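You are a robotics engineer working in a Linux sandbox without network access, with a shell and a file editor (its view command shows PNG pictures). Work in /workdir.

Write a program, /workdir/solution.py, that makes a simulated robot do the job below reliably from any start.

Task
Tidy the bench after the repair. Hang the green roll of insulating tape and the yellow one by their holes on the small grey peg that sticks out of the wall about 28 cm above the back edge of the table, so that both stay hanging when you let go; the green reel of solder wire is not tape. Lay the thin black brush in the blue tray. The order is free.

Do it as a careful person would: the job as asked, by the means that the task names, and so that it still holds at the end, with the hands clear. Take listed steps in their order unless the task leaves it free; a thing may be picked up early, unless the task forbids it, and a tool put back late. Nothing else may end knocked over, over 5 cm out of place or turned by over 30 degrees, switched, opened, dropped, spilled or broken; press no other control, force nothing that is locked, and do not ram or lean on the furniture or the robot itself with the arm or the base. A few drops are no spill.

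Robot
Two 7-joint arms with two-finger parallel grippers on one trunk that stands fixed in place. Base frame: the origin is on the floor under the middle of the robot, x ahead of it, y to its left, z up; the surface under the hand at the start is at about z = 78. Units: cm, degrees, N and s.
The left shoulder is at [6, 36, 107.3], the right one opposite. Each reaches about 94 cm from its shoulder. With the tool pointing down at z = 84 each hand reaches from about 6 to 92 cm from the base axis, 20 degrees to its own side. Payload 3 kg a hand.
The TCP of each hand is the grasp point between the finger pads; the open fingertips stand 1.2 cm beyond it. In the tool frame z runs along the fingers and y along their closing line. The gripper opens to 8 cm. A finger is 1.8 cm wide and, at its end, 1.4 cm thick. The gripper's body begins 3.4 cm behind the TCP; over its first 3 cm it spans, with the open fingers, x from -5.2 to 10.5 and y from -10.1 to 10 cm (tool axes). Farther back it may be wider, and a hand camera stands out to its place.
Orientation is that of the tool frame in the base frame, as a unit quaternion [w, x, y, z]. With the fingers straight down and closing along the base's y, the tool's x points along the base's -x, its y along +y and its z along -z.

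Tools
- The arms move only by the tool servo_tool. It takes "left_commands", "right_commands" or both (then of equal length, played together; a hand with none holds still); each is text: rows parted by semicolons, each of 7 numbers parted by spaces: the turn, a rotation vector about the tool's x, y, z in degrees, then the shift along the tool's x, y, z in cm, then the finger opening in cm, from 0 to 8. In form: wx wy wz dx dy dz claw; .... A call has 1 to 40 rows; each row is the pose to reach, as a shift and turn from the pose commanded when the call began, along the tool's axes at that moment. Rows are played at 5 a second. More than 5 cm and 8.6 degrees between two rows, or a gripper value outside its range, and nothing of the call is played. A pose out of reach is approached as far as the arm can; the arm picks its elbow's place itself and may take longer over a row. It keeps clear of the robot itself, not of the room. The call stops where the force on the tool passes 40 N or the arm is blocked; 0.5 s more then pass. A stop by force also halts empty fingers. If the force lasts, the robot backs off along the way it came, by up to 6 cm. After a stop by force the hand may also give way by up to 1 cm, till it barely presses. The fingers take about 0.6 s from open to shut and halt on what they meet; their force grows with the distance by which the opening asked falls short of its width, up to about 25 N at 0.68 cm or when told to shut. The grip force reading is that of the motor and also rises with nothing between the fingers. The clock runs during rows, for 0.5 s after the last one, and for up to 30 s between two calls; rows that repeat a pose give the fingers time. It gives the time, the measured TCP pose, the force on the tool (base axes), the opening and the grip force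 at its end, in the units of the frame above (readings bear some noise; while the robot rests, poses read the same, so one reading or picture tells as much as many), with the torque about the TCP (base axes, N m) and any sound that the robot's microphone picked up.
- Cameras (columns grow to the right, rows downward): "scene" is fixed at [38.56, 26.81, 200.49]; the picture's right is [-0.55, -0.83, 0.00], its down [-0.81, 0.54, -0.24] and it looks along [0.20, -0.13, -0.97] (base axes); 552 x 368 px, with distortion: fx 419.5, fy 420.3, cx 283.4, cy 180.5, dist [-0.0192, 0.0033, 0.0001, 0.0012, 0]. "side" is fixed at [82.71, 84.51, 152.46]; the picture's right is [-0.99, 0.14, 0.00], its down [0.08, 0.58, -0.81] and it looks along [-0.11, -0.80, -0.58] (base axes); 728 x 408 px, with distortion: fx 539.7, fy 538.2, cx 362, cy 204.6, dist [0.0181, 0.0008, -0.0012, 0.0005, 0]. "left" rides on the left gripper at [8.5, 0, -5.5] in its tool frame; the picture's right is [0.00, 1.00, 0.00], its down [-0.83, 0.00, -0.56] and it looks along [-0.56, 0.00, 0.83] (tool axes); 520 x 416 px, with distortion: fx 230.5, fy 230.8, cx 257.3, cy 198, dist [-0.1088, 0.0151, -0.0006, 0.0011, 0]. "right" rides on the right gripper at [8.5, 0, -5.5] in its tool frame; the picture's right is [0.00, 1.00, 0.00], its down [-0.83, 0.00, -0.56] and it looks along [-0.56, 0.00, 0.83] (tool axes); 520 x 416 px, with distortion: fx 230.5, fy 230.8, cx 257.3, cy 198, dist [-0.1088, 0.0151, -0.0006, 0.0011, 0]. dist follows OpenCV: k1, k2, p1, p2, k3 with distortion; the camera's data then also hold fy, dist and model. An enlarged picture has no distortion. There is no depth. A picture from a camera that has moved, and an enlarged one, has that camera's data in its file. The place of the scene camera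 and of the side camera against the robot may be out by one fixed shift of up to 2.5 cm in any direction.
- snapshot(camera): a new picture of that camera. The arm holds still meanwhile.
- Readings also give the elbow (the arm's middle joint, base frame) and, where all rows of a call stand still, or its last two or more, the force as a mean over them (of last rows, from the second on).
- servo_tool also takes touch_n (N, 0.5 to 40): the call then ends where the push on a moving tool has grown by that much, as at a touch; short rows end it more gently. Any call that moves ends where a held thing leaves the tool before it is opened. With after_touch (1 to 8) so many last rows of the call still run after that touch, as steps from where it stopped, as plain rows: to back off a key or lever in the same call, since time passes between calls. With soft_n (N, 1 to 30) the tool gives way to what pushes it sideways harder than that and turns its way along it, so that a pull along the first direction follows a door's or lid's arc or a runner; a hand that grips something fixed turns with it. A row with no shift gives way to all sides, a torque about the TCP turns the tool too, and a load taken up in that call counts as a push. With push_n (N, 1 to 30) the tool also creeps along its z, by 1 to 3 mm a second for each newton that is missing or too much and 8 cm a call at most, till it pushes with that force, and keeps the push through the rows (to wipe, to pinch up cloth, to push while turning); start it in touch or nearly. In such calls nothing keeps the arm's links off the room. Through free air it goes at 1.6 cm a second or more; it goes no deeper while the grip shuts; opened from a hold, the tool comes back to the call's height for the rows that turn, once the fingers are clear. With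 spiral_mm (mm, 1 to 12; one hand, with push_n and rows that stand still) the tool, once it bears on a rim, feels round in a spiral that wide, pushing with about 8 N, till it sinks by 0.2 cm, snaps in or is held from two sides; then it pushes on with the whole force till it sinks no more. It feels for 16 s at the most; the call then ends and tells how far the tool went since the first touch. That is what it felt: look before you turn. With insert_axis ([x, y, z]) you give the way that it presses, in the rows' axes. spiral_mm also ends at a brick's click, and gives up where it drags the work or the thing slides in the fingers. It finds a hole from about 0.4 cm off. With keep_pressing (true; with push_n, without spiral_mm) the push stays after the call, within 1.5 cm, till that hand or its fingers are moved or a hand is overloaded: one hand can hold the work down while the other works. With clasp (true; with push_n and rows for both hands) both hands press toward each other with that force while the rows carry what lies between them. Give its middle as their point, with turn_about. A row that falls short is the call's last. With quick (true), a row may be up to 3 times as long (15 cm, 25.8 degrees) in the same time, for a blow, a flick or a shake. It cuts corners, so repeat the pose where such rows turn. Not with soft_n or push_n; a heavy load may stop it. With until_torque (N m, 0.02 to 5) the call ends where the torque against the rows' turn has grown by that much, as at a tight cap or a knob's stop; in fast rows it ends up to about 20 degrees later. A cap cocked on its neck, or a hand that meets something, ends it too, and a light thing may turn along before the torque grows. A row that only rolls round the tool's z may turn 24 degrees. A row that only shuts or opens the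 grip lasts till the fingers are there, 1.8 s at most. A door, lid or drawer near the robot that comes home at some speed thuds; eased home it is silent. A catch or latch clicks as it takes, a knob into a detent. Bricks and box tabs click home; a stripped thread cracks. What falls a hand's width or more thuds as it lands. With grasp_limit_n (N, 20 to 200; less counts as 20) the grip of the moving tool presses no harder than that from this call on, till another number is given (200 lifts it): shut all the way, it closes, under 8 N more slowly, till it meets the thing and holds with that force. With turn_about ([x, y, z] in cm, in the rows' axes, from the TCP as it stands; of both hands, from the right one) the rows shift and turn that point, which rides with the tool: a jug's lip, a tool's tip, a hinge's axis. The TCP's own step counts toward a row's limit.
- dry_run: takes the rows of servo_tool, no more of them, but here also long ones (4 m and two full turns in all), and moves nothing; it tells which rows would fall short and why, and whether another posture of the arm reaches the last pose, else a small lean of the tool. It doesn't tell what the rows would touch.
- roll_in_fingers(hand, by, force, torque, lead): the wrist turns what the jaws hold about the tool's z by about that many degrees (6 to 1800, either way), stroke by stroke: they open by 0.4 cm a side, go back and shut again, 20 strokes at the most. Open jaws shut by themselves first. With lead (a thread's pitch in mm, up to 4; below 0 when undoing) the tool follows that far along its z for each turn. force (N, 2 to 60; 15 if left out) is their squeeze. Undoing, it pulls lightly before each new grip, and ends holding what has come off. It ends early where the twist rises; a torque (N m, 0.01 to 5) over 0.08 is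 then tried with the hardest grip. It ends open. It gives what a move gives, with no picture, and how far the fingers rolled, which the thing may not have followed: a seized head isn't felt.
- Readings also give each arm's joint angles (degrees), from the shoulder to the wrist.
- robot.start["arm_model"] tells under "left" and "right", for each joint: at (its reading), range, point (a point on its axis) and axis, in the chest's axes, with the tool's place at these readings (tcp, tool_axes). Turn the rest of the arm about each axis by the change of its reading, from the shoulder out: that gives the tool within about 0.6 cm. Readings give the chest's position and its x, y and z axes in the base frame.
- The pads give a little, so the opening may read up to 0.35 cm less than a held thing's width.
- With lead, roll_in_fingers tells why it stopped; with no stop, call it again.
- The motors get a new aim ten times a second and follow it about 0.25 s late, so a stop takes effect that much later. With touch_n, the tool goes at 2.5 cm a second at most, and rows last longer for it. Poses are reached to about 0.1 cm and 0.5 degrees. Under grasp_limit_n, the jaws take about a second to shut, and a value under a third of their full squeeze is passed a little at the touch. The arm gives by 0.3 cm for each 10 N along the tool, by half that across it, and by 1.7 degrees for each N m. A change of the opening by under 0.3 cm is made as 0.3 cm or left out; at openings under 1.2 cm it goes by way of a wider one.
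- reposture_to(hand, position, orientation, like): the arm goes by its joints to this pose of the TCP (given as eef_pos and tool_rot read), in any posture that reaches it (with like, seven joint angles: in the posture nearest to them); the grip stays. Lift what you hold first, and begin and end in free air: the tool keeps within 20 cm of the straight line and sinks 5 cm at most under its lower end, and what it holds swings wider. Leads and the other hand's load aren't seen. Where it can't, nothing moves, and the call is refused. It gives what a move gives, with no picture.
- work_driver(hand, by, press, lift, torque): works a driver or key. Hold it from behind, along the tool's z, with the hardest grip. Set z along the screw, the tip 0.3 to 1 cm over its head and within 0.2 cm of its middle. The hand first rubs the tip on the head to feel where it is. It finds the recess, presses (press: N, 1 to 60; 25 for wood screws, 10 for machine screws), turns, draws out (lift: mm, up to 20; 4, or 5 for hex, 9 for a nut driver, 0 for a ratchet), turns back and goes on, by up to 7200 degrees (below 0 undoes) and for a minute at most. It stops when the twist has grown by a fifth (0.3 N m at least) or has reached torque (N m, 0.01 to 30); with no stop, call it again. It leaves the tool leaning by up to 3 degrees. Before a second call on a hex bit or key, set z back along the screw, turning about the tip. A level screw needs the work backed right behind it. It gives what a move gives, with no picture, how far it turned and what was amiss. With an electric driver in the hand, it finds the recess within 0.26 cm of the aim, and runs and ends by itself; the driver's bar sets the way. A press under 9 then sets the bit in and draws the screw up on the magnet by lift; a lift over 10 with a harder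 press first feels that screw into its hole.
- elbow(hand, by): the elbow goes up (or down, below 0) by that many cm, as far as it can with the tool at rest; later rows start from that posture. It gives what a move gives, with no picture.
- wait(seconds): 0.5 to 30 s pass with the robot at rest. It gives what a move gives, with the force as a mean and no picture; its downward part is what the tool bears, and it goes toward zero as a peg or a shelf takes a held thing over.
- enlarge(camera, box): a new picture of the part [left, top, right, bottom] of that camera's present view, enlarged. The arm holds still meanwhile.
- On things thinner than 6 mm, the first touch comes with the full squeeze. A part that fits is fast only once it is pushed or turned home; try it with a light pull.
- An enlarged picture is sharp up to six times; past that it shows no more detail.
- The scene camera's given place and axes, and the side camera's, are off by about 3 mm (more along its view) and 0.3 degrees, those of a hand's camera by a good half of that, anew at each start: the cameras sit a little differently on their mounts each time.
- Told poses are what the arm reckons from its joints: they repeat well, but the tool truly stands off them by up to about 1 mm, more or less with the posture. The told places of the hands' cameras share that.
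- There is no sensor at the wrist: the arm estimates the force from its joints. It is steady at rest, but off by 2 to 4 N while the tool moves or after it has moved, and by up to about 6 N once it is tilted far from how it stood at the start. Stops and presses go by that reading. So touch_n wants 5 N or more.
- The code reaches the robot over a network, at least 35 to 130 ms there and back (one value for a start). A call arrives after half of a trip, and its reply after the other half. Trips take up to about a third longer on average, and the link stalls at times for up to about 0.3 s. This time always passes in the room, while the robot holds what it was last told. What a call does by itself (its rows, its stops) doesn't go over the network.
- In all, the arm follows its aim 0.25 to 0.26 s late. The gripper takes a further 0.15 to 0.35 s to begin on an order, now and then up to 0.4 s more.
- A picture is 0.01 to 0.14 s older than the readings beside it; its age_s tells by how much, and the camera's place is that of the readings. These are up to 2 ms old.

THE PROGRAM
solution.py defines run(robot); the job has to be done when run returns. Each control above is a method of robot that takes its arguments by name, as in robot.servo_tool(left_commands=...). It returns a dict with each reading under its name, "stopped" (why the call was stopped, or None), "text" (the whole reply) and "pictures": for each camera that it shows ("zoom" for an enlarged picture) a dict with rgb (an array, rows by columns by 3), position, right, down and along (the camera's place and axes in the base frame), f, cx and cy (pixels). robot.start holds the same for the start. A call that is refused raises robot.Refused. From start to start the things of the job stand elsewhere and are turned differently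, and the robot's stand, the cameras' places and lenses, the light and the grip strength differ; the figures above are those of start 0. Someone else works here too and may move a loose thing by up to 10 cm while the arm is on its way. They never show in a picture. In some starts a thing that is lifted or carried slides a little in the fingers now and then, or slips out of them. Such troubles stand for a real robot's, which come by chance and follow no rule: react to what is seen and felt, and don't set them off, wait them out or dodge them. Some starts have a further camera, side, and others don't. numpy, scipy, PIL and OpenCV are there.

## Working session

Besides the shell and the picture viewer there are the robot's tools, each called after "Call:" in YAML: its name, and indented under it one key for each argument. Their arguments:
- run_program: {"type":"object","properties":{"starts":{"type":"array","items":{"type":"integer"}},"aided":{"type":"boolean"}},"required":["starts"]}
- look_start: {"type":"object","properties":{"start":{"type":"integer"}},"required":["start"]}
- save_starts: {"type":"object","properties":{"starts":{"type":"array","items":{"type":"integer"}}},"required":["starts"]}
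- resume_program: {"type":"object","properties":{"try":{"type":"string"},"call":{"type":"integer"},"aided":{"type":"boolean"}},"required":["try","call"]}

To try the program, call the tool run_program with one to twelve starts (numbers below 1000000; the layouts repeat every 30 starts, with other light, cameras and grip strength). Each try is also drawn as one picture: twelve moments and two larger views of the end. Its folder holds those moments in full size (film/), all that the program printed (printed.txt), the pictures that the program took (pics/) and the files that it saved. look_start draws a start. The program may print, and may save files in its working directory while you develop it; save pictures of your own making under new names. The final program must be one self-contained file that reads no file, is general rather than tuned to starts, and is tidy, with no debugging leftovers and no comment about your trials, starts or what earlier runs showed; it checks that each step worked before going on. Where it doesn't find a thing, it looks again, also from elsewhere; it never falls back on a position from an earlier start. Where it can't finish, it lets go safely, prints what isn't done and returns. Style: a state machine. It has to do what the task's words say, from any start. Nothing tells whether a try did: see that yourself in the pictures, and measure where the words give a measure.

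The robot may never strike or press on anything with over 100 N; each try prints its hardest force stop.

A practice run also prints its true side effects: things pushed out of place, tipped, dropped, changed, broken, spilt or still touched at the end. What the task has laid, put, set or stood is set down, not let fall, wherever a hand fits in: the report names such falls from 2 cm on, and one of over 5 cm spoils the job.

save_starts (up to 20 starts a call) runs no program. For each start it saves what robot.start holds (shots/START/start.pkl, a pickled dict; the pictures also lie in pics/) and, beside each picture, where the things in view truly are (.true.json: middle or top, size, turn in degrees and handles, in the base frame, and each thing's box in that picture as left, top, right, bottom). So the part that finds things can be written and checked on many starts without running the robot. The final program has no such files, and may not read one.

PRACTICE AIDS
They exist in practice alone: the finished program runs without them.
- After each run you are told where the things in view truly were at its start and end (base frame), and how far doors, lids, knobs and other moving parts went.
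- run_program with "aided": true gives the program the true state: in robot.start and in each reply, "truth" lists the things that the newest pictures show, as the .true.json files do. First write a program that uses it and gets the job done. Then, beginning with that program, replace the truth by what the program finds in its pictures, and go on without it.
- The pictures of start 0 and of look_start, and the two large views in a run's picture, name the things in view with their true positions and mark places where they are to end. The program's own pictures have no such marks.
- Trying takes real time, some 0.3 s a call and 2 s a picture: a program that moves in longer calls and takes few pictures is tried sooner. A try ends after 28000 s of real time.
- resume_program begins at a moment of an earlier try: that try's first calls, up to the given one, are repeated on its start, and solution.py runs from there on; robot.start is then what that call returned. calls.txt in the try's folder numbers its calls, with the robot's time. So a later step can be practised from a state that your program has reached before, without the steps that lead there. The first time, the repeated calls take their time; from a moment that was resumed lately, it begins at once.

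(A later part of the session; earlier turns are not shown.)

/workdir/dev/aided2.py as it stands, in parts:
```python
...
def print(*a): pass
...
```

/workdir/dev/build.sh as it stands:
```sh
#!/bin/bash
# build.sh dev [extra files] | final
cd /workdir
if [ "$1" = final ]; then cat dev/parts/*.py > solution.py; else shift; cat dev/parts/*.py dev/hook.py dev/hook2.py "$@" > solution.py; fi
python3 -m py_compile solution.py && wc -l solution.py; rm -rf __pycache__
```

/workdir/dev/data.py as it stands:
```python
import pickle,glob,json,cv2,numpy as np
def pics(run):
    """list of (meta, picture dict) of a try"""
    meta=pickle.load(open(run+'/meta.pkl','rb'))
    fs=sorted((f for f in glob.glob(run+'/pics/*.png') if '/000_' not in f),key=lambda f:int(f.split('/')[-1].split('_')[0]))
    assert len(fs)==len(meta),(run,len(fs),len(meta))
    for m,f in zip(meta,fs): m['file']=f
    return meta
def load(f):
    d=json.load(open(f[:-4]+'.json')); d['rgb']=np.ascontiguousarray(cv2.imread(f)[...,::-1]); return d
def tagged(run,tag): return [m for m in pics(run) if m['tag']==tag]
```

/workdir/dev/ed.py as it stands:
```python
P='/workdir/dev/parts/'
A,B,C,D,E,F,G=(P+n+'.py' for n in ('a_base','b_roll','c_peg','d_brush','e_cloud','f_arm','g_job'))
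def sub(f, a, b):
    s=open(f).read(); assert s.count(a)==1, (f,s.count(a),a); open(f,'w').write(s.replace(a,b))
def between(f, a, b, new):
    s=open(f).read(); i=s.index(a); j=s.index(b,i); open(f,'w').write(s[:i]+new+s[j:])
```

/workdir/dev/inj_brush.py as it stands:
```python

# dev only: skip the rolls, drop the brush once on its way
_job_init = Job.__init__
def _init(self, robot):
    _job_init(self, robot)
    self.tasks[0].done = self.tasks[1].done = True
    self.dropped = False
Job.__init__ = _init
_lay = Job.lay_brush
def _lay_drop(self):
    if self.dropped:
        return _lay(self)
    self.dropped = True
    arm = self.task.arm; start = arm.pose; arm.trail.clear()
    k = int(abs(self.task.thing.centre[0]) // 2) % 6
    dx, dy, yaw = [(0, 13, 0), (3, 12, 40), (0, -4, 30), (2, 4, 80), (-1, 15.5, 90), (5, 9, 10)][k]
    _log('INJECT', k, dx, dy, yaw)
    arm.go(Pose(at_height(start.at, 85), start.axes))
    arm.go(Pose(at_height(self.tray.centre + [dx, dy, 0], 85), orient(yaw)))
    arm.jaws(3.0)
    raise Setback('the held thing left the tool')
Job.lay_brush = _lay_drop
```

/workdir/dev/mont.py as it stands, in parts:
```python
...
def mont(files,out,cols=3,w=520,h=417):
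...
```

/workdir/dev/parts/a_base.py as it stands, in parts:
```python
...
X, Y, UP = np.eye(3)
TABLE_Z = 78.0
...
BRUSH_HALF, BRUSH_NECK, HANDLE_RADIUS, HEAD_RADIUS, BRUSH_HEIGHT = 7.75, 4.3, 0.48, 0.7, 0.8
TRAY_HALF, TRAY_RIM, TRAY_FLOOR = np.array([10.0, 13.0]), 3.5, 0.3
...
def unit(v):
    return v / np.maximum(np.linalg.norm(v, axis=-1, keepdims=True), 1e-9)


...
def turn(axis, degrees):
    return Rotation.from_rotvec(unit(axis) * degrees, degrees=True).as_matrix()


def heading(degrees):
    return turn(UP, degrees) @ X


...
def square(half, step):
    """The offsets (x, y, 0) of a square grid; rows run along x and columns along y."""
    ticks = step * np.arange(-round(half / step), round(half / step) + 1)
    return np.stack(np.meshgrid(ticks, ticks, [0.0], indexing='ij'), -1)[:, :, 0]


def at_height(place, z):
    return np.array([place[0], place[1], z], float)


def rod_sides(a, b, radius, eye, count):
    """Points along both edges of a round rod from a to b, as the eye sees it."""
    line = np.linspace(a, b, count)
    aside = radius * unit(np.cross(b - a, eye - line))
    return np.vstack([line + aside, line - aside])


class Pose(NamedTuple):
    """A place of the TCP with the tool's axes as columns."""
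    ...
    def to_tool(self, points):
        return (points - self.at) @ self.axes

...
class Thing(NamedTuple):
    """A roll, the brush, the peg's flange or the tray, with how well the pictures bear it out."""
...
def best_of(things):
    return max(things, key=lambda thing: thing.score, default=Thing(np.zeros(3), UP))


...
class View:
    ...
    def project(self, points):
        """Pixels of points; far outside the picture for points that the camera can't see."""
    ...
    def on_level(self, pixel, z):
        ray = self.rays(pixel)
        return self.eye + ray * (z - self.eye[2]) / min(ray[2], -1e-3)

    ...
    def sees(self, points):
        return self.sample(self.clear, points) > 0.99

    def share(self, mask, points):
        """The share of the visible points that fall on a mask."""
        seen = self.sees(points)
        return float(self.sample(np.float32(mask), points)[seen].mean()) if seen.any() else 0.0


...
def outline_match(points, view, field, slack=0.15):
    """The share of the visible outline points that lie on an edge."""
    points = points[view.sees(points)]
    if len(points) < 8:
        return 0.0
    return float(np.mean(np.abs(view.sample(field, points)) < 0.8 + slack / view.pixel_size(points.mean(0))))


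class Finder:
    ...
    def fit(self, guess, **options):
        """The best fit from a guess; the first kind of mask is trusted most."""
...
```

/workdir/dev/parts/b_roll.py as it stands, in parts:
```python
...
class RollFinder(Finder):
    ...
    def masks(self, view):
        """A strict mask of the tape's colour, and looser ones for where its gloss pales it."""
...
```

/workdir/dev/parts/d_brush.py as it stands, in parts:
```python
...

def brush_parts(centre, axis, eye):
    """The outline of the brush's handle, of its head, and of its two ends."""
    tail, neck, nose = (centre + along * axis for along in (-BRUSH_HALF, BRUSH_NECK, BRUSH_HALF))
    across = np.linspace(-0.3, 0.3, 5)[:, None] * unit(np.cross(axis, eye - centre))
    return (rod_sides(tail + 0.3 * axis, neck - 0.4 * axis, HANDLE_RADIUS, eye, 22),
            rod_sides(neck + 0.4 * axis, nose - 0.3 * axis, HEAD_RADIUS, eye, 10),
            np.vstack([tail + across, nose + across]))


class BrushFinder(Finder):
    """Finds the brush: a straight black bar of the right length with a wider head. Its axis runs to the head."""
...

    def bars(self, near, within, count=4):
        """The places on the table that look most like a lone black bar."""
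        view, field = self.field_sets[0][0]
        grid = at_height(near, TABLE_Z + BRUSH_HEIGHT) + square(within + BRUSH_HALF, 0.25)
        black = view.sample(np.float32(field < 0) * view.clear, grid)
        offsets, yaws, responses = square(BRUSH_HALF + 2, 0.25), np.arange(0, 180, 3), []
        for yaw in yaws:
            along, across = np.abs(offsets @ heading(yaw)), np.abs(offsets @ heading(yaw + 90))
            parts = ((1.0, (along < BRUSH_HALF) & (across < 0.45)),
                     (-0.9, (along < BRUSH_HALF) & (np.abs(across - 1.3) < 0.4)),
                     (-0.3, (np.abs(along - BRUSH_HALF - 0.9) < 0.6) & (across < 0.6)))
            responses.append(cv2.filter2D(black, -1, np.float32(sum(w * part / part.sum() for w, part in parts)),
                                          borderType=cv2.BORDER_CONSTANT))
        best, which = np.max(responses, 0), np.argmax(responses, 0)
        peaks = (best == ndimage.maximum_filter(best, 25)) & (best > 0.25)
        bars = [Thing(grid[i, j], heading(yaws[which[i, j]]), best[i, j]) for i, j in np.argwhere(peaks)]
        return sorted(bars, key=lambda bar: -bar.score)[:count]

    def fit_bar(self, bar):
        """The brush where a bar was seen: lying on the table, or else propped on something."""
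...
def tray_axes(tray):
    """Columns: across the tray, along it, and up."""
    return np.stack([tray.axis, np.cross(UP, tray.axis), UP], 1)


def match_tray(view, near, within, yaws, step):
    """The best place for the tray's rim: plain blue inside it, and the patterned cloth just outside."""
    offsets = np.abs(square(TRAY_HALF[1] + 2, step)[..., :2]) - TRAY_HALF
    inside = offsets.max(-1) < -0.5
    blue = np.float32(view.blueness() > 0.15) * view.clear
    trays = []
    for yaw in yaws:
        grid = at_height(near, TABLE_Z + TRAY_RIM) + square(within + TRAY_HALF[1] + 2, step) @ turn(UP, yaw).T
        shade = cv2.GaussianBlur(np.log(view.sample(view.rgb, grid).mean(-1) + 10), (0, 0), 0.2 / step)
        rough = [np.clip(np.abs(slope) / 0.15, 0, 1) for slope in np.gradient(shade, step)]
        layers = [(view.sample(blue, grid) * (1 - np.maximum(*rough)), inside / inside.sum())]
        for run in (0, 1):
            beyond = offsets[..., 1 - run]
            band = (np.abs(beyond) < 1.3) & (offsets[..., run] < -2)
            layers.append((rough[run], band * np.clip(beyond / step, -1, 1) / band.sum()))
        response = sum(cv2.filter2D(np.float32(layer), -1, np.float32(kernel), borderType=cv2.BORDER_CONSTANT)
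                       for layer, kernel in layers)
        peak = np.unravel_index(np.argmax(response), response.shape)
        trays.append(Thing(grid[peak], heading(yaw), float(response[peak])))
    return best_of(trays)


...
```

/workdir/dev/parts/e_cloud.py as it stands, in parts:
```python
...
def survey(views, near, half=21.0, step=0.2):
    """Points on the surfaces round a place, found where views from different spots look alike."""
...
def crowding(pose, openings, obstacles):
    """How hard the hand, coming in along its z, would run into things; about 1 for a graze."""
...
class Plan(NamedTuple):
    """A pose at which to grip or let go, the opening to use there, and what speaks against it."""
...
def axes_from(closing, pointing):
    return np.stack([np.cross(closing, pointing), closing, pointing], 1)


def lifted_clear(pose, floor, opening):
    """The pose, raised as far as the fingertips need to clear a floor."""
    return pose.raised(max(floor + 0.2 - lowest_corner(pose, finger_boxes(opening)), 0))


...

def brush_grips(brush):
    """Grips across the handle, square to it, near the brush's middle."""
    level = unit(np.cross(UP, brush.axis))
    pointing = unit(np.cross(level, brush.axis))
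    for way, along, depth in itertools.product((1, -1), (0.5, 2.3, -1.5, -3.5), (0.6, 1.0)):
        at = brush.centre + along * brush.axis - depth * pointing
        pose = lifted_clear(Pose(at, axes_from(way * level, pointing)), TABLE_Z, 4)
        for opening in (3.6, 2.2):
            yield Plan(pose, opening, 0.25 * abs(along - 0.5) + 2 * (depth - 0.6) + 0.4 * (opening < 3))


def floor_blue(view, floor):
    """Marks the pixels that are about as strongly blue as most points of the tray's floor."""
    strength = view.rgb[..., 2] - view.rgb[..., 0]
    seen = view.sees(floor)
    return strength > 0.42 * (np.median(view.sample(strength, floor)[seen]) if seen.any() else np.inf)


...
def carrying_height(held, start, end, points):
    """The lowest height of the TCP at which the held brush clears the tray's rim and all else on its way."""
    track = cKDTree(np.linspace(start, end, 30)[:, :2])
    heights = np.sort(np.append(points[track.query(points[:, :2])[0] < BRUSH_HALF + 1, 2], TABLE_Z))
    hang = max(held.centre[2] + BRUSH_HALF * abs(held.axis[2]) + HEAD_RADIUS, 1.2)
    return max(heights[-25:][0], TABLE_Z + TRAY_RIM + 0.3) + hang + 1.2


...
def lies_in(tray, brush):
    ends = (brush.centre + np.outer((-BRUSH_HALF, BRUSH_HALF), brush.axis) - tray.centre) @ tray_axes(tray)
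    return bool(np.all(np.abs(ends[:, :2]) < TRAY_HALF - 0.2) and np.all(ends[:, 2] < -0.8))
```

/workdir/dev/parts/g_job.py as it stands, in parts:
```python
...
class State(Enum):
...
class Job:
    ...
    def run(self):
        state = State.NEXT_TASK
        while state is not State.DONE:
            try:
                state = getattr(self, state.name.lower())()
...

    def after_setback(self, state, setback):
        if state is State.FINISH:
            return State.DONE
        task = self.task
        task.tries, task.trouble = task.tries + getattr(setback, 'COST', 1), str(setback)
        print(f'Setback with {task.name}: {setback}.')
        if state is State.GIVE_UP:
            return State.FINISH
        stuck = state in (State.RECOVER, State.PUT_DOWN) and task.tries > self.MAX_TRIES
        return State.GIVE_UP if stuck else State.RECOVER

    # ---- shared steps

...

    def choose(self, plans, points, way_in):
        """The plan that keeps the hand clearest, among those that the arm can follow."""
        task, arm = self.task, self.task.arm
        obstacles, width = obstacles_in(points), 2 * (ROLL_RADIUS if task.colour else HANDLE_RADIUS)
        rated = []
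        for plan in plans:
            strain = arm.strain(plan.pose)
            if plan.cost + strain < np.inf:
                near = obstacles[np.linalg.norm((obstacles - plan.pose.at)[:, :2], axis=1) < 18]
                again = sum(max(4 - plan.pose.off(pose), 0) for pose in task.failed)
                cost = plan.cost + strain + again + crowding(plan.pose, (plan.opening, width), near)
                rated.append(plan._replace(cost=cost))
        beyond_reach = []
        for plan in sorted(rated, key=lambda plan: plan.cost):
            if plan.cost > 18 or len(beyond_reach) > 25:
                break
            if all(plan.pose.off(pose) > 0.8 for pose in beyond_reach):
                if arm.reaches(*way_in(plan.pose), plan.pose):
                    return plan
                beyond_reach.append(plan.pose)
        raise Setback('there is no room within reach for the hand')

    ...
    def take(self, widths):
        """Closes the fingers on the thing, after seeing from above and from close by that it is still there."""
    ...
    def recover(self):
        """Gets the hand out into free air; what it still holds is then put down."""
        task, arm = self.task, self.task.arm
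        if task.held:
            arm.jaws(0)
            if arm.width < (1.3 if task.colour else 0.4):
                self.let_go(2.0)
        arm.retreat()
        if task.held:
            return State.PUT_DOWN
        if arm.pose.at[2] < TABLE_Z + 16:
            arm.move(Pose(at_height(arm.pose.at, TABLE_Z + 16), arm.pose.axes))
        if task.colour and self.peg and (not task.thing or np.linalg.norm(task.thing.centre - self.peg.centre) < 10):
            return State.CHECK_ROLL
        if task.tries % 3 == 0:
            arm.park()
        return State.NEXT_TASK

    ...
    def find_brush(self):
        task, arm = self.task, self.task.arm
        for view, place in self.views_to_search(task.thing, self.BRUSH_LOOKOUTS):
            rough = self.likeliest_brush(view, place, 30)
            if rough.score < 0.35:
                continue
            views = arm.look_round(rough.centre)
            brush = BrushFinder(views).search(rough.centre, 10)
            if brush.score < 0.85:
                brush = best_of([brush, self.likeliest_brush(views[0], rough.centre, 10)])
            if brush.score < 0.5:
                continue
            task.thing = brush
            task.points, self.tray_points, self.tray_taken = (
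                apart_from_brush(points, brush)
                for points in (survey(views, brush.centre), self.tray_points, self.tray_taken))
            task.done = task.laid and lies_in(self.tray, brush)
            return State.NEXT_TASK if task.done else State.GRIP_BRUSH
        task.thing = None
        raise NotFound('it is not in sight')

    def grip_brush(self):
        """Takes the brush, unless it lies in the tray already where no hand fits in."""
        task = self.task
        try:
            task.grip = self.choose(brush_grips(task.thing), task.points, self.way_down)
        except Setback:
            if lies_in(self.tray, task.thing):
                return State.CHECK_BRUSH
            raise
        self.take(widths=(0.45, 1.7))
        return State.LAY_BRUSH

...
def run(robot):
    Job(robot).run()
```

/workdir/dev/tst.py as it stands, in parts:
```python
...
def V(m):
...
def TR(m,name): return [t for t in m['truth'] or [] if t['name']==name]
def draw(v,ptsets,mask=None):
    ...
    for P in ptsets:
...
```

```bash
cd /workdir; cat > dev/t11.py <<'E'
exec(open('/workdir/dev/tst.py').read())
ims=[]
for s,c,yaw in ((42,(31.5,-25.8,79),1),(10,(36.2,-34.8,79.0),88)):
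    ms=pics(f'/workdir/runs/013_start{s}')
    i=[k for k in range(1,len(ms)) if ms[k]['tag']=='find_brush' and ms[k-1]['tag']=='find_tray'][1 if s==42 else -1]
    v=V(ms[i]); F=BrushFinder([v]); print(s,v.eye,[(b.centre,round(float(b.score),2)) for b in F.bars(np.array(c),30)])
    for m in ms[i:i+3]:
        z=V(m); F2=BrushFinder([z]); b=best_of(F2.fit(Thing(np.array(c,float),heading(yaw+d)),hold_z=1e3,hold_axis=1e5) for d in (0,180)); print('  ',m['name'],b)
    u=v.project(np.array(c,float)).astype(int)
    for k in (0,2): ims.append(draw(v,[],F.masks(v)[k] if k==0 else None)[max(u[1]-85,0):u[1]+85,u[0]-110:u[0]+110])
mont(ims,'/workdir/view/m.png',2,440,340)
E
python3 dev/t11.py
```

```text
42 [ 24.38 -24.4  109.94] [(array([ 68. , -24.3,  78.8]), 0.56), (array([ 68.5, -19.8,  78.8]), 0.55), (array([ 62.25, -23.3 ,  78.8 ]), 0.48), (array([ 66.  , -13.55,  78.8 ]), 0.47)]
   snapshot Thing(centre=array([ 31.53, -26.05,  79.  ]), axis=array([ 1.  ,  0.01, -0.  ]), score=np.float64(0.043791222091505135))
   enlarge Thing(centre=array([ 31.5, -25.8,  79. ]), axis=array([1.  , 0.02, 0.  ]), score=np.float64(0.0))
   enlarge Thing(centre=array([ 31.5, -25.8,  79. ]), axis=array([1.  , 0.02, 0.  ]), score=np.float64(0.0))
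10 [ 29.58 -34.53 109.96] [(array([ 18.2 , -16.55,  78.8 ]), 0.74), (array([17.7, -9.8, 78.8]), 0.72), (array([ 18.45, -21.05,  78.8 ]), 0.72), (array([ 36.45, -34.55,  78.8 ]), 0.64)]
   snapshot Thing(centre=array([ 36.25, -35.13,  79.  ]), axis=array([0.04, 1.  , 0.  ]), score=np.float64(0.2635975748101565))
   enlarge Thing(centre=array([ 36.2, -34.8,  79. ]), axis=array([0.03, 1.  , 0.  ]), score=np.float64(0.0))
   enlarge Thing(centre=array([ 36.2, -34.8,  79. ]), axis=array([0.03, 1.  , 0.  ]), score=np.float64(0.0))
```

View /workdir/view/m.png

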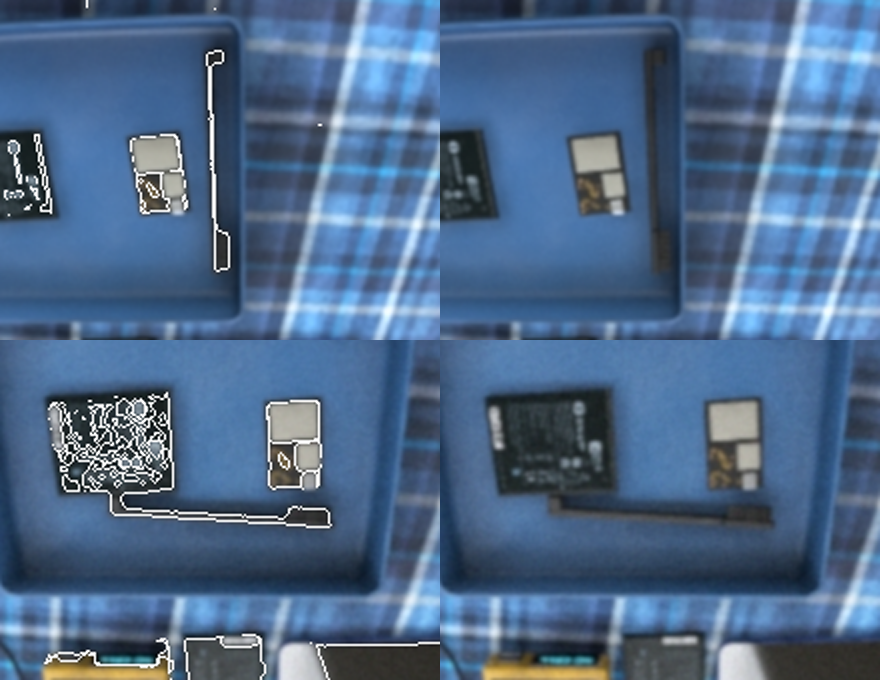

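```bash
cd /workdir; python3 - <<'E'
exec(open('dev/ed.py').read())
between(D,"def brush_parts(","    def bars(",'''def brush_parts(centre, axis, eye, radii):
    """The outline of the brush's handle, of its head, and of its two ends."""
    tail, neck, nose = (centre + along * axis for along in (-BRUSH_HALF, BRUSH_NECK, BRUSH_HALF))
    across = np.linspace(-0.3, 0.3, 5)[:, None] * unit(np.cross(axis, eye - centre))
    return (rod_sides(tail + 0.3 * axis, neck - 0.4 * axis, radii[0], eye, 22),
            rod_sides(neck + 0.4 * axis, nose - 0.3 * axis, radii[1], eye, 10),
            np.vstack([tail + across, nose + across]))


class BrushFinder(Finder):
    """Finds the brush: a straight black bar of the right length with a wider head. Its axis runs to the head."""

    FLAT, ON_SIDE = (HANDLE_RADIUS, HEAD_RADIUS), (0.27, 0.6)  # half the width of its handle and of its head
    radii = FLAT

    @staticmethod
    def masks(view):
        blueness, light = view.blueness(), view.rgb.mean(-1)
        light = light / max(np.median(light[view.clear > 0]), 1) if view.clear.any() else light
        return [(blueness > -0.2) & (blueness < blue) & (light < bright)
                for blue, bright in ((0.12, 0.9), (0.11, 1.4), (0.06, 0.75), (0.19, 0.75))]

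    def outline(self, centre, axis, eye):
        return np.vstack(brush_parts(centre, axis, eye, self.radii))

    def rate(self, brush, view, field):
        """How well a view shows the brush against a blue ground (0 to 1), and how much that view counts."""
        spine = brush.centre + np.linspace(0.4 - BRUSH_HALF, BRUSH_HALF - 0.4, 40)[:, None] * brush.axis
        seen = view.sees(spine).mean()
        if seen < 0.3:
            return 0.0, 0.0
        handle, head, ends = (outline_match(part, view, field, slack) for part, slack in
                              zip(brush_parts(brush.centre, brush.axis, view.eye, self.radii), (0.1, 0.1, 0.5)))
        flanks = np.split(rod_sides(spine[0], spine[-1], 1.3, view.eye, 20), 2)
        apart = min(view.share((view.blueness() > 0.1) & (field > 0), flank) for flank in flanks)
        shape = (0.5 * handle + 0.25 * head + 0.25 * ends) ** 1.5
        return view.share(field < 0, spine) ** 2 * shape * min(0.6 + apart, 1.0), seen

    def fit(self, guess, **options):
        """The brush lying flat, or else on its side."""
        self.radii = self.FLAT
        flat = super().fit(guess, **options)
        if flat.score > 0.75:
            return flat
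        self.radii = self.ON_SIDE
        return best_of([flat, super().fit(guess, **options)])

''')
sub(D,'''        peaks = (best == ndimage.maximum_filter(best, 25)) & (best > 0.25)
''','''        peaks = (best == ndimage.maximum_filter(best, 25)) & (best > 0.2)
''')
sub(D,"return sorted(bars, key=lambda bar: -bar.score)[:count]","return sorted(bars, key=lambda bar: 0.01 * np.linalg.norm(bar.centre - near) - bar.score)[:count]")
sub(D,'"""The places on the table that look most like a lone black bar."""','"""The places on the table that look most like a lone black bar; near ones are favoured."""')
E
cat > dev/t12.py <<'E'
exec(open('/workdir/dev/tst.py').read())
from multiprocessing import Pool
def job(run):
    ms=pics(run); true=[];false=[];rank=[];c=None
    for i,m in enumerate(ms[:150]):
        t=TR(m,'anti-static brush')
        if t: c=np.array(t[0]['centre']); side=t[0].get('tilt',0)>60
        if m['tag']!='find_brush' or c is None: continue
        v=V(m); mid=v.on_level(v.size/2,78.8)
        if m['name']=='enlarge':
            F=BrushFinder([v]); b=best_of(F.fit_bar(x) for x in F.bars(mid,3,1))
            if np.linalg.norm((b.centre-c)[:2])<1.5: true.append(f"{b.score:.2f}{'s'*side}")
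            elif b.score>0: false.append(round(float(b.score),2))
        elif ms[i-1]['tag']!='find_brush':
            bars=BrushFinder([v]).bars(at_height(v.eye+[7,0,0],78),30,8)
            rank.append(next((k for k,b in enumerate(bars) if np.linalg.norm((b.centre-c)[:2])<3),None))
    return run[-11:],rank,true,sorted(false)[::-1][:4]
with Pool(2) as p:
    for r in p.imap(job,sorted(glob.glob('/workdir/runs/013_*'))+sorted(glob.glob('/workdir/runs/01[12]_*'))): print(*r)
E
time OMP_NUM_THREADS=1 python3 dev/t12.py
```

```text
013_start10 [0, 0, 0, 0] ['1.00', '0.98', '1.00', '1.00', '0.69s', '0.66s', '0.82s', '0.82s', '0.80s', '0.84s', '0.83s', '0.84s'] [0.54, 0.51, 0.5, 0.43]
013_start16 [0, 0, 0, 0, 0, 0, 0, 0, 0, 0] ['0.97', '0.94', '0.94', '0.94', '1.00', '0.82', '0.92'] [0.72, 0.72, 0.72, 0.3]
013_start37 [0, 0, 0, 0, 0, 0] ['0.91', '0.95', '0.95', '0.95', '0.95', '0.95'] [0.2, 0.2, 0.2, 0.15]
013_start38 [0, 0] ['1.00', '1.00', '0.92s', '0.97s'] []
013_start42 [0, 0, None, None, None] ['1.00', '0.71s', '0.72s', '0.74s'] [0.61, 0.61, 0.56, 0.54]
/013_start9 [0, 0] ['1.00', '0.84'] []
011_start10 [0] ['0.98', '0.98'] []
011_start11 [0] ['0.97'] []
011_start13 [0] ['1.00'] []
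011_start14 [0] ['0.98'] []
011_start19 [0, 0] ['1.00', '1.00'] []
/011_start3 [0] ['0.94'] []
/011_start6 [0] ['0.93'] []
/011_start9 [0] ['1.00'] []
012_start16 [0] ['0.97'] []
012_start17 [0, 0] ['0.98', '1.00'] []
012_start18 [0] ['0.97'] []
012_start30 [0] ['1.00'] []
012_start31 [0] ['0.97'] []
012_start32 [0, 0] ['1.00', '0.98'] []
012_start35 [0] ['0.94'] []
012_start37 [0] ['0.87'] []
012_start38 [0] ['1.00', '1.00'] []
012_start42 [0] ['1.00'] []
real	0m51.646s
user	1m40.323s
sys	0m1.416s
```

```bash
cd /workdir; python3 - <<'E'
exec(open('dev/ed.py').read())
sub(D,'''def match_tray(''','''def tray_rim(tray):
    """Points on the tray's rim, which is too plain to show in a survey."""
    offsets = square(TRAY_HALF[1], 0.2).reshape(-1, 3)
    beyond = (np.abs(offsets[:, :2]) - TRAY_HALF).max(1)
    return tray.centre + offsets[np.abs(beyond + 0.2) < 0.3] @ tray_axes(tray).T


def match_tray(''')
between(E,"def brush_grips(","def floor_blue(",'''def brush_grips(brush):
    """Grips across the handle and square to it; best from straight above, near the brush's middle."""
    level = unit(np.cross(UP, brush.axis))
    for lean, along, depth in itertools.product((0, 20, -20), (0.5, 2.3, -1.5, -3.5, -5.5), (0.6, 1.0)):
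        closing = turn(brush.axis, lean) @ level
        pointing = np.cross(closing, brush.axis)
        at = brush.centre + along * brush.axis - depth * pointing
        cost = 0.25 * abs(along - 0.5) + 2 * (depth - 0.6) + 0.1 * abs(lean)
        for way, opening in itertools.product((1, -1), (3.6, 2.2)):
            pose = lifted_clear(Pose(at, axes_from(way * closing, pointing)), TABLE_Z, opening)
            if pose.to_tool(brush.centre)[2] < 1.05:
                yield Plan(pose, opening, cost + 0.4 * (opening < 3))


''')
sub(E,'''    heights = np.sort(np.append(points[track.query(points[:, :2])[0] < BRUSH_HALF + 1, 2], TABLE_Z))
    hang = max(held.centre[2] + BRUSH_HALF * abs(held.axis[2]) + HEAD_RADIUS, 1.2)
''','''    sweep = BRUSH_HALF + abs(held.centre[0]) + 0.5
    heights = np.sort(np.append(points[track.query(points[:, :2])[0] < sweep, 2], TABLE_Z))
    hang = max(held.centre[2] + BRUSH_HALF * abs(held.axis[2]) + HEAD_RADIUS, 1.2)
''')
sub(G,'''            if brush.score < 0.5:
                continue
''','''            expected = task.thing and np.linalg.norm(brush.centre - task.thing.centre) < 13
            if brush.score < (0.5 if expected else 0.72):
                continue
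''')
sub(G,'''            task.done = task.laid and lies_in(self.tray, brush)
''','''            task.points = np.vstack([task.points, tray_rim(self.tray)])
            task.done = task.laid and lies_in(self.tray, brush)
''')
sub(G,"self.take(widths=(0.45, 1.7))","self.take(widths=(0.3, 1.7))")
sub(G,"if arm.width < (1.3 if task.colour else 0.4):","if arm.width < (1.3 if task.colour else 0.3):")
E
grep -h "servo r" runs/013_start10/log.txt runs/013_start38/log.txt runs/013_start42/log.txt | awk '{for(i=1;i<=NF;i++) if($i=="w" && $(i+1)<1.8) print $(i+1)}' | sort -n | uniq -c | tr '\n' ';'
cat > dev/t13.py <<'E'
exec(open('/workdir/dev/tst.py').read())
ms=pics('/workdir/runs/013_start16');c=None
for i,m in enumerate(ms[:150]):
    t=TR(m,'anti-static brush')
    if t: c=np.array(t[0]['centre'])
    if m['tag']=='find_brush' and m['name']=='enlarge':
        v=V(m); F=BrushFinder([v]); b=best_of(F.fit_bar(x) for x in F.bars(v.on_level(v.size/2,78.8),3,1))
        if 0.7<b.score<0.75: print(b,c)
b=Thing(np.array([37.7,-26.1,80.9]),unit(np.array([-.96,-.14,-.23])))
rim=tray_rim(Thing(np.array([32,-37,81.5]),X)); print(len(rim))
for b in (b,Thing(np.array([31.5,-25.8,79.]),X),Thing(np.array([31.5,-21.5,78.8]),X),Thing(np.array([31.5,-22.5,78.8]),X),Thing(np.array([31.5,-12.5,78.8]),X)):
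    r=sorted(((p.cost+crowding(p.pose,(p.opening,.96),rim),p.cost,p.opening,tuple(p.pose.at.round(1)),tuple(p.pose.axes[:,2].round(2))) for p in brush_grips(b)))
    print(b.centre,len(r),[np.round(np.hstack(x),2) for x in r[:5:4]])
E
python3 dev/t13.py
```

```text
      3 0.0;      1 0.28;      5 0.53;      8 0.88;      4 0.89;      3 0.92;Thing(centre=array([ 39.68, -25.49,  78.8 ]), axis=array([-0.99, -0.14, -0.  ]), score=np.float64(0.7155417527999328)) [ 37.6 -26.1  80.9]
Thing(centre=array([ 39.64, -25.73,  78.8 ]), axis=array([-0.99, -0.13, -0.  ]), score=np.float64(0.7204520428826264)) [ 37.8 -26.1  80.9]
Thing(centre=array([ 39.86, -25.72,  78.8 ]), axis=array([-0.99, -0.12, -0.  ]), score=np.float64(0.7155417527999328)) [ 37.9 -26.1  80.9]
1356
[ 37.7 -26.1  80.9] 120 [array([  1.33,   0.  ,   3.6 ,  37.1 , -26.2 ,  81.4 ,   0.23,   0.03,  -0.97]), array([  1.83,   0.5 ,   3.6 ,  39.  , -25.9 ,  81.8 ,   0.23,   0.03,  -0.97])]
[ 31.5 -25.8  79. ] 40 [array([  2.26,   0.  ,   3.6 ,  32.  , -25.8 ,  79.6 ,   0.  ,   0.  ,  -1.  ]), array([  2.71,   0.45,   3.6 ,  33.8 , -25.8 ,  79.6 ,   0.  ,   0.  ,  -1.  ])]
[ 31.5 -21.5  78.8] 40 [array([  2.26,   0.  ,   3.6 ,  32.  , -21.5 ,  79.4 ,   0.  ,   0.  ,  -1.  ]), array([  2.71,   0.45,   3.6 ,  33.8 , -21.5 ,  79.4 ,   0.  ,   0.  ,  -1.  ])]
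[ 31.5 -22.5  78.8] 40 [array([  2.26,   0.  ,   3.6 ,  32.  , -22.5 ,  79.4 ,   0.  ,   0.  ,  -1.  ]), array([  2.71,   0.45,   3.6 ,  33.8 , -22.5 ,  79.4 ,   0.  ,   0.  ,  -1.  ])]
[ 31.5 -12.5  78.8] 40 [array([  0. ,   0. ,   3.6,  32. , -12.5,  79.4,   0. ,   0. ,  -1. ]), array([  0.45,   0.45,   3.6 ,  33.8 , -12.5 ,  79.4 ,   0.  ,   0.  ,  -1.  ])]
```

```bash
cd /workdir; python3 - <<'E'
exec(open('dev/ed.py').read())
between(D,"def tray_rim(","def match_tray(",'''def tray_walls(tray):
    """Points on the tray's walls, which are too plain to show in a survey."""
    offsets = square(TRAY_HALF[1], 0.2).reshape(-1, 3)
    beyond = (np.abs(offsets[:, :2]) - TRAY_HALF).max(1)
    rim = tray.centre + offsets[np.abs(beyond + 0.2) < 0.3] @ tray_axes(tray).T
    return np.vstack([rim - down * UP for down in (0, 0.3, 0.6, 0.9, 1.5)])


''')
between(E,"def brush_grips(","def floor_blue(",'''def brush_grips(brush):
    """Grips across the handle and square to it; best near the brush's middle."""
    level = unit(np.cross(UP, brush.axis))
    pointing = unit(np.cross(level, brush.axis))
    for way, along, depth in itertools.product((1, -1), (0.5, 2.3, -1.5, -3.5, -5.0, -6.5), (0.6, 1.0)):
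        at = brush.centre + along * brush.axis - depth * pointing
        pose = lifted_clear(Pose(at, axes_from(way * level, pointing)), TABLE_Z, 4)
        for opening in (3.6, 2.2):
            yield Plan(pose, opening, 0.25 * abs(along - 0.5) + 2 * (depth - 0.6) + 0.4 * (opening < 3))


''')
sub(G,"tray_rim(","tray_walls(")
sub(G,"widths=(0.3, 1.7)","widths=(0.35, 1.7)")
sub(G,"(1.3 if task.colour else 0.3)","(1.3 if task.colour else 0.35)")
sub(G,"    def choose(self, plans, points, way_in):\n","    def choose(self, plans, points, way_in, most=18):\n")
sub(G,"if plan.cost > 18 or","if plan.cost > most or")
sub(G,'among those that the arm can follow."""','among those that the arm can follow and that cost at most `most`."""')
between(G,"        task = self.task\n        try:\n            task.grip = self.choose(brush_grips","        self.take(widths=(0.35",'''        task = self.task
        inside = lies_in(self.tray, task.thing)
        try:
            task.grip = self.choose(brush_grips(task.thing), task.points, self.way_down, most=5 if inside else 18)
        except Setback:
            if inside:
                return State.CHECK_BRUSH
            raise
''')
E
awk 'length>120{print FILENAME": "FNR}' dev/parts/*.py
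sed -i 's/tray_rim/tray_walls/; /^ms=pics/,/print(b,c)/d' dev/t13.py; python3 dev/t13.py; bash dev/build.sh dev dev/inj_brush.py
```

```text
6780
[ 37.7 -26.1  80.9] 48 [array([  1.75,   1.75,   3.6 ,  43.8 , -25.2 ,  83.  ,   0.23,   0.03,  -0.97]), array([  2.55,   2.55,   3.6 ,  43.7 , -25.2 ,  83.4 ,   0.23,   0.03,  -0.97])]
[ 31.5 -25.8  79. ] 48 [array([  9.16,   0.8 ,   3.6 ,  32.  , -25.8 ,  80.  ,   0.  ,   0.  ,  -1.  ]), array([  9.61,   1.25,   3.6 ,  33.8 , -25.8 ,  80.  ,   0.  ,   0.  ,  -1.  ])]
[ 31.5 -21.5  78.8] 48 [array([  7.34,   1.2 ,   2.2 ,  32.  , -21.5 ,  79.8 ,   0.  ,   0.  ,  -1.  ]), array([  7.84,   1.7 ,   2.2 ,  30.  , -21.5 ,  79.8 ,   0.  ,   0.  ,  -1.  ])]
[ 31.5 -22.5  78.8] 48 [array([  9.03,   0.8 ,   3.6 ,  32.  , -22.5 ,  79.8 ,   0.  ,   0.  ,  -1.  ]), array([  9.53,   1.3 ,   3.6 ,  30.  , -22.5 ,  79.8 ,   0.  ,   0.  ,  -1.  ])]
[ 31.5 -12.5  78.8] 48 [array([  0. ,   0. ,   3.6,  32. , -12.5,  79.4,   0. ,   0. ,  -1. ]), array([  0.45,   0.45,   3.6 ,  33.8 , -12.5 ,  79.4 ,   0.  ,   0.  ,  -1.  ])]
1494 solution.py
```

Call:
run_program:
  starts: [42,16,37,10]
  aided: true

```text
start 42: the program ran to its end; ended at 97 s after 76 calls; force stops 0; side effects: anti-static brush was let fall 4 cm into its place; picture: runs/014_start42/film.png
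truly, at the start (base frame, cm): insulating tape middle [74.5, 16.5, 78.9], turned -90.0 degrees; tape peg top [101.0, 25.0, 106.5], turned -90.0 degrees; insulating tape middle [66.5, 16.0, 78.9], turned -90.0 degrees; anti-static brush middle [24.2, 3.2, 78.7], turned 117.0 degrees; parts tray top [32.0, -37.0, 78.3], turned 0.0 degrees; heating plate dial middle [48.6, 27.3, 81.1], turned to 0.0 degrees (shut 0.0, open 270.0); heating plate middle [56.0, 33.5, 81.5], turned -90.0 degrees; yellow and red screwdriver middle [58.8, -9.3, 80.8], turned -75.0 degrees
truly, at the end (base frame, cm): insulating tape middle [74.5, 16.5, 78.9], turned -90.0 degrees; tape peg top [101.0, 25.0, 106.5], turned -90.0 degrees; insulating tape middle [66.5, 16.0, 78.9], turned -90.0 degrees; anti-static brush middle [31.6, -25.9, 79.0], turned 0.0 degrees; parts tray top [32.0, -37.0, 78.3], turned 0.0 degrees; ultrasonic bath lid middle [57.6, 65.0, 90.1], turned to -0.0 degrees (shut 0.0, open 105.0); heating plate middle [56.0, 33.5, 81.5], turned -90.0 degrees; charger start key middle [47.3, -46.3, 79.7], slid to -0.0 (shut 0.0, open 0.2); battery charger middle [53.5, -43.5, 79.9], turned -90.0 degrees; heating plate dial middle [48.6, 27.3, 81.1], turned to 0.0 degrees (shut 0.0, open 270.0); spare phone battery middle [50.0, -34.4, 78.2], turned -88.0 degrees; green circuit board middle [49.5, 50.5, 78.1], turned -10.0 degrees; ultrasonic bath start key middle [52.0, 60.2, 81.5], slid to -0.0 (shut 0.0, open 0.2); soldering iron middle [62.4, -58.5, 82.1], turned 90.0 degrees; polishing sponge middle [33.0, 45.0, 78.9]; soldering iron lead middle [58.8, -52.6, 78.8]
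truly, parts that move: heating plate dial turns from 0 (shut) to 270 (open) degrees: 0 at the start, 0 to 0 on the way, 0 at the end; ultrasonic bath lid turns from 0 (shut) to 105 (open) degrees: -0 at the start, -0 to -0 on the way, -0 at the end; ultrasonic bath start key slides from 0 (shut) to 2 (open) mm: -0 at the start, -0 to -0 on the way, -0 at the end; cell tester slider slides from 0 (shut) to 4 (open) mm: -0 at the start, -0 to -0 on the way, -0 at the end; press crank turns from 0 (shut) to 1440 (open) degrees: 0 at the start, 0 to 0 on the way, 0 at the end; charger start key slides from 0 (shut) to 2 (open) mm: -0 at the start, -0 to -0 on the way, -0 at the end; remote last key slides from 0 (shut) to 1 (open) mm: -0 at the start, -0 to -0 on the way, -0 at the end; remote number nine key slides from 0 (shut) to 1 (open) mm: -0 at the start, -0 to -0 on the way, -0 at the end
Setback with the brush: the held thing left the tool.

start 16: the program ran to its end; ended at 717 s after 625 calls; force stops 0; side effects: anti-static brush was let fall 3 cm into its place; picture: runs/014_start16/film.png
truly, at the start (base frame, cm): insulating tape middle [74.5, 16.5, 78.9], turned -90.0 degrees; tape peg top [101.0, 25.0, 106.5], turned -90.0 degrees; insulating tape middle [66.5, 16.0, 78.9], turned -90.0 degrees; anti-static brush middle [35.2, 0.8, 78.7], turned -133.0 degrees; parts tray top [32.0, -37.0, 78.3], turned 0.0 degrees; heating plate middle [56.0, 33.5, 81.5], turned -90.0 degrees; spray bottle trigger middle [92.5, 40.7, 100.5], turned to -0.0 degrees (shut 0.0, open 20.0); heating plate dial middle [48.6, 27.3, 81.1], turned to 0.0 degrees (shut 0.0, open 270.0); glue spreader middle [56.8, -26.1, 78.6], turned -88.0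 degrees; yellow and red screwdriver middle [58.8, -9.3, 80.8], turned -75.0 degrees; brown leather phone sleeve middle [66.6, -24.5, 78.2], turned -102.0 degrees; press crank middle [81.5, 49.9, 90.2], turned to 0.0 degrees (shut 0.0, open 1440.0); cell tester slider middle [52.3, 19.4, 80.7], slid to -0.0 (shut 0.0, open 0.4); remote exit key middle [61.5, -12.2, 79.7], slid to -0.0 (shut 0.0, open 0.1); remote play key middle [64.2, -11.8, 79.7], slid to -0.0 (shut 0.0, open 0.1); screen glue pot middle [66.5, -35.5, 78.6], turned -90.0 degrees
truly, at the end (base frame, cm): insulating tape middle [74.5, 16.5, 78.9], turned -90.0 degrees; tape peg top [101.0, 25.0, 106.5], turned -90.0 degrees; insulating tape middle [66.5, 16.0, 78.9], turned -90.0 degrees; anti-static brush middle [35.9, -27.8, 80.7], turned -172.0 degrees; parts tray top [32.2, -36.8, 78.3], turned -1.0 degrees; ultrasonic bath lid middle [57.6, 65.0, 90.1], turned to -0.0 degrees (shut 0.0, open 105.0); heating plate middle [56.0, 33.5, 81.5], turned -90.0 degrees; charger start key middle [47.3, -46.3, 79.7], slid to -0.0 (shut 0.0, open 0.2); battery charger middle [53.5, -43.5, 79.9], turned -90.0 degrees; heating plate dial middle [48.6, 27.3, 81.1], turned to 0.0 degrees (shut 0.0, open 270.0); spare phone battery middle [50.0, -34.4, 78.2], turned -88.0 degrees; green circuit board middle [49.5, 50.5, 78.1], turned -10.0 degrees; ultrasonic bath start key middle [52.0, 60.2, 81.5], slid to -0.0 (shut 0.0, open 0.2); soldering iron middle [62.4, -58.5, 82.1], turned 90.0 degrees; polishing sponge middle [33.0, 45.0, 78.9]; soldering iron lead middle [58.8, -52.6, 78.8]
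truly, parts that move: spray bottle trigger turns from 0 (shut) to 20 (open) degrees: -0 at the start, -0 to -0 on the way, -0 at the end; heating plate dial turns from 0 (shut) to 270 (open) degrees: 0 at the start, 0 to 0 on the way, 0 at the end; press crank turns from 0 (shut) to 1440 (open) degrees: 0 at the start, 0 to 0 on the way, 0 at the end; cell tester slider slides from 0 (shut) to 4 (open) mm: -0 at the start, -0 to -0 on the way, -0 at the end; remote exit key slides from 0 (shut) to 1 (open) mm: -0 at the start, -0 to -0 on the way, -0 at the end; remote play key slides from 0 (shut) to 1 (open) mm: -0 at the start, -0 to -0 on the way, -0 at the end; ultrasonic bath lid turns from 0 (shut) to 105 (open) degrees: -0 at the start, -0 to -0 on the way, -0 at the end; ultrasonic bath start key slides from 0 (shut) to 2 (open) mm: -0 at the start, -0 to -0 on the way, -0 at the end
Setback with the brush: the held thing left the tool.
Setback with the brush: it is not seen to lie where it did.
Setback with the brush: it is not seen to lie where it did.
Setback with the brush: it is not seen to lie where it did.
Setback with the brush: it is not seen to lie where it did.
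Setback with the brush: it is not seen to lie where it did.
Setback with the brush: it is not seen to lie where it did.
Setback with the brush: it is not seen to lie where it did.
Setback with the brush: it is not seen to lie where it did.
Setback with the brush: it is not seen to lie where it did.
Setback with the brush: there is no room within reach for the hand.
Setback with the brush: there is no room within reach for the hand.
Setback with the brush: there is no room within reach for the hand.
Setback with the brush: there is no room within reach for the hand.
Setback with the brush: there is no room within reach for the hand.
Setback with the brush: there is no room within reach for the hand.
Setback with the brush: there is no room within reach for the hand.
Setback with the brush: there is no room within reach for the hand.
Setback with the brush: there is no room within reach for the hand.
Setback with the brush: there is no room within reach for the hand.
Not done: the brush is not put away (there is no room within reach for the hand).

start 37: the program ran to its end; ended at 207 s after 155 calls; force stops 0; side effects: none; picture: runs/014_start37/film.png
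truly, at the start (base frame, cm): insulating tape middle [74.6, 17.4, 78.9], turned -82.0 degrees; tape peg top [101.0, 25.0, 106.5], turned -90.0 degrees; insulating tape middle [66.5, 16.0, 78.9], turned -90.0 degrees; anti-static brush middle [26.4, 12.1, 78.7], turned -178.0 degrees; parts tray top [32.0, -37.0, 78.3], turned 0.0 degrees; yellow and red screwdriver middle [58.8, -9.3, 80.8], turned -75.0 degrees; remote guide key middle [66.1, -9.8, 79.7], slid to -0.0 (shut 0.0, open 0.1); remote up arrow key middle [63.7, -10.3, 79.7], slid to -0.0 (shut 0.0, open 0.1); remote play key middle [64.2, -11.9, 79.7], slid to -0.0 (shut 0.0, open 0.1); remote ok key middle [62.6, -10.4, 79.7], slid to -0.0 (shut 0.0, open 0.1); remote menu key middle [63.8, -8.4, 79.7], slid to -0.0 (shut 0.0, open 0.1); remote right arrow key middle [62.8, -11.4, 79.7], slid to -0.0 (shut 0.0, open 0.1); remote left arrow key middle [62.5, -9.3, 79.7], slid to -0.0 (shut 0.0, open 0.1); remote down arrow key middle [61.6, -10.5, 79.7], slid to -0.0 (shut 0.0, open 0.1); remote exit key middle [61.5, -12.2, 79.7], slid to -0.0 (shut 0.0, open 0.1); remote back key middle [61.1, -8.7, 79.7], slid to -0.0 (shut 0.0, open 0.1)
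truly, at the end (base frame, cm): insulating tape middle [74.6, 17.4, 78.9], turned -82.0 degrees; tape peg top [101.0, 25.0, 106.5], turned -90.0 degrees; insulating tape middle [66.5, 16.0, 78.9], turned -90.0 degrees; anti-static brush middle [37.2, -38.9, 79.0], turned 90.0 degrees; parts tray top [32.0, -37.0, 78.3], turned 0.0 degrees; ultrasonic bath lid middle [57.6, 65.0, 90.1], turned to -0.0 degrees (shut 0.0, open 105.0); heating plate middle [56.0, 33.5, 81.5], turned -90.0 degrees; charger start key middle [47.3, -46.3, 79.7], slid to -0.0 (shut 0.0, open 0.2); battery charger middle [53.5, -43.5, 79.9], turned -90.0 degrees; heating plate dial middle [48.6, 27.3, 81.1], turned to 0.0 degrees (shut 0.0, open 270.0); spare phone battery middle [50.0, -34.4, 78.2], turned -88.0 degrees; green circuit board middle [49.5, 50.5, 78.1], turned -10.0 degrees; ultrasonic bath start key middle [52.0, 60.2, 81.5], slid to -0.0 (shut 0.0, open 0.2); soldering iron middle [62.4, -58.5, 82.1], turned 90.0 degrees; polishing sponge middle [33.0, 45.0, 78.9]; soldering iron lead middle [58.8, -52.6, 78.8]
truly, parts that move: remote guide key slides from 0 (shut) to 1 (open) mm: -0 at the start, -0 to -0 on the way, -0 at the end; remote up arrow key slides from 0 (shut) to 1 (open) mm: -0 at the start, -0 to -0 on the way, -0 at the end; remote play key slides from 0 (shut) to 1 (open) mm: -0 at the start, -0 to -0 on the way, -0 at the end; remote ok key slides from 0 (shut) to 1 (open) mm: -0 at the start, -0 to -0 on the way, -0 at the end; remote menu key slides from 0 (shut) to 1 (open) mm: -0 at the start, -0 to -0 on the way, -0 at the end; remote right arrow key slides from 0 (shut) to 1 (open) mm: -0 at the start, -0 to -0 on the way, -0 at the end; remote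 left arrow key slides from 0 (shut) to 1 (open) mm: -0 at the start, -0 to -0 on the way, -0 at the end; remote down arrow key slides from 0 (shut) to 1 (open) mm: -0 at the start, -0 to -0 on the way, -0 at the end
Setback with the brush: the held thing left the tool.
Setback with the brush: the hand met something on its way into the tray.

start 10: the program ran to its end; ended at 254 s after 196 calls; force stops 0; side effects: none; picture: runs/014_start10/film.png
truly, at the start (base frame, cm): insulating tape middle [74.2, 19.7, 78.9], turned 89.0 degrees; tape peg top [101.0, 25.0, 106.5], turned -90.0 degrees; insulating tape middle [66.5, 16.0, 78.9], turned -90.0 degrees; anti-static brush middle [30.3, -2.9, 78.7], turned -41.0 degrees; parts tray top [32.0, -37.0, 78.3], turned 0.0 degrees; yellow and red screwdriver middle [58.8, -9.3, 80.8], turned -75.0 degrees; remote number zero key middle [52.5, -11.4, 79.7], slid to -0.0 (shut 0.0, open 0.1); remote number eight key middle [53.6, -11.2, 79.7], slid to -0.0 (shut 0.0, open 0.1); remote list key middle [52.3, -9.8, 79.7], slid to -0.0 (shut 0.0, open 0.1); remote last key middle [52.7, -13.0, 79.7], slid to -0.0 (shut 0.0, open 0.1); remote number seven key middle [53.4, -9.7, 79.7], slid to -0.0 (shut 0.0, open 0.1); remote number nine key middle [53.8, -12.8, 79.7], slid to -0.0 (shut 0.0, open 0.1); remote number five key middle [54.7, -11.1, 79.7], slid to -0.0 (shut 0.0, open 0.1); remote number four key middle [54.6, -9.5, 79.7], slid to -0.0 (shut 0.0, open 0.1); remote number six key middle [54.9, -12.7, 79.7], slid to -0.0 (shut 0.0, open 0.1); remote number two key middle [55.9, -11.0, 79.7], slid to -0.0 (shut 0.0, open 0.1)
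truly, at the end (base frame, cm): insulating tape middle [74.2, 19.7, 78.9], turned 89.0 degrees; tape peg top [101.0, 25.0, 106.5], turned -90.0 degrees; insulating tape middle [66.5, 16.0, 78.9], turned -90.0 degrees; anti-static brush middle [37.1, -35.1, 79.1], turned -90.0 degrees; parts tray top [32.0, -37.0, 78.3], turned 0.0 degrees; ultrasonic bath lid middle [57.6, 65.0, 90.1], turned to -0.0 degrees (shut 0.0, open 105.0); heating plate middle [56.0, 33.5, 81.5], turned -90.0 degrees; charger start key middle [47.3, -46.3, 79.7], slid to -0.0 (shut 0.0, open 0.2); battery charger middle [53.5, -43.5, 79.9], turned -90.0 degrees; heating plate dial middle [48.6, 27.3, 81.1], turned to 0.0 degrees (shut 0.0, open 270.0); spare phone battery middle [50.0, -34.4, 78.2], turned -88.0 degrees; green circuit board middle [49.5, 50.5, 78.1], turned -10.0 degrees; ultrasonic bath start key middle [52.0, 60.2, 81.5], slid to -0.0 (shut 0.0, open 0.2); soldering iron middle [62.4, -58.5, 82.1], turned 90.0 degrees; polishing sponge middle [33.0, 45.0, 78.9]; soldering iron lead middle [58.8, -52.6, 78.8]
truly, parts that move: remote number zero key slides from 0 (shut) to 1 (open) mm: -0 at the start, -0 to -0 on the way, -0 at the end; remote number eight key slides from 0 (shut) to 1 (open) mm: -0 at the start, -0 to -0 on the way, -0 at the end; remote list key slides from 0 (shut) to 1 (open) mm: -0 at the start, -0 to -0 on the way, -0 at the end; remote last key slides from 0 (shut) to 1 (open) mm: -0 at the start, -0 to -0 on the way, -0 at the end; remote number seven key slides from 0 (shut) to 1 (open) mm: -0 at the start, -0 to -0 on the way, -0 at the end; remote number nine key slides from 0 (shut) to 1 (open) mm: -0 at the start, -0 to -0 on the way, -0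 at the end; remote number five key slides from 0 (shut) to 1 (open) mm: -0 at the start, -0 to -0 on the way, -0 at the end; remote number four key slides from 0 (shut) to 1 (open) mm: -0 at the start, -0 to -0 on the way, -0 at the end
Setback with the brush: the held thing left the tool.
Setback with the brush: the hand met something on its way down.
Setback with the brush: the right hand fell short of its aim.
Setback with the brush: it is not seen to lie where it did.
```

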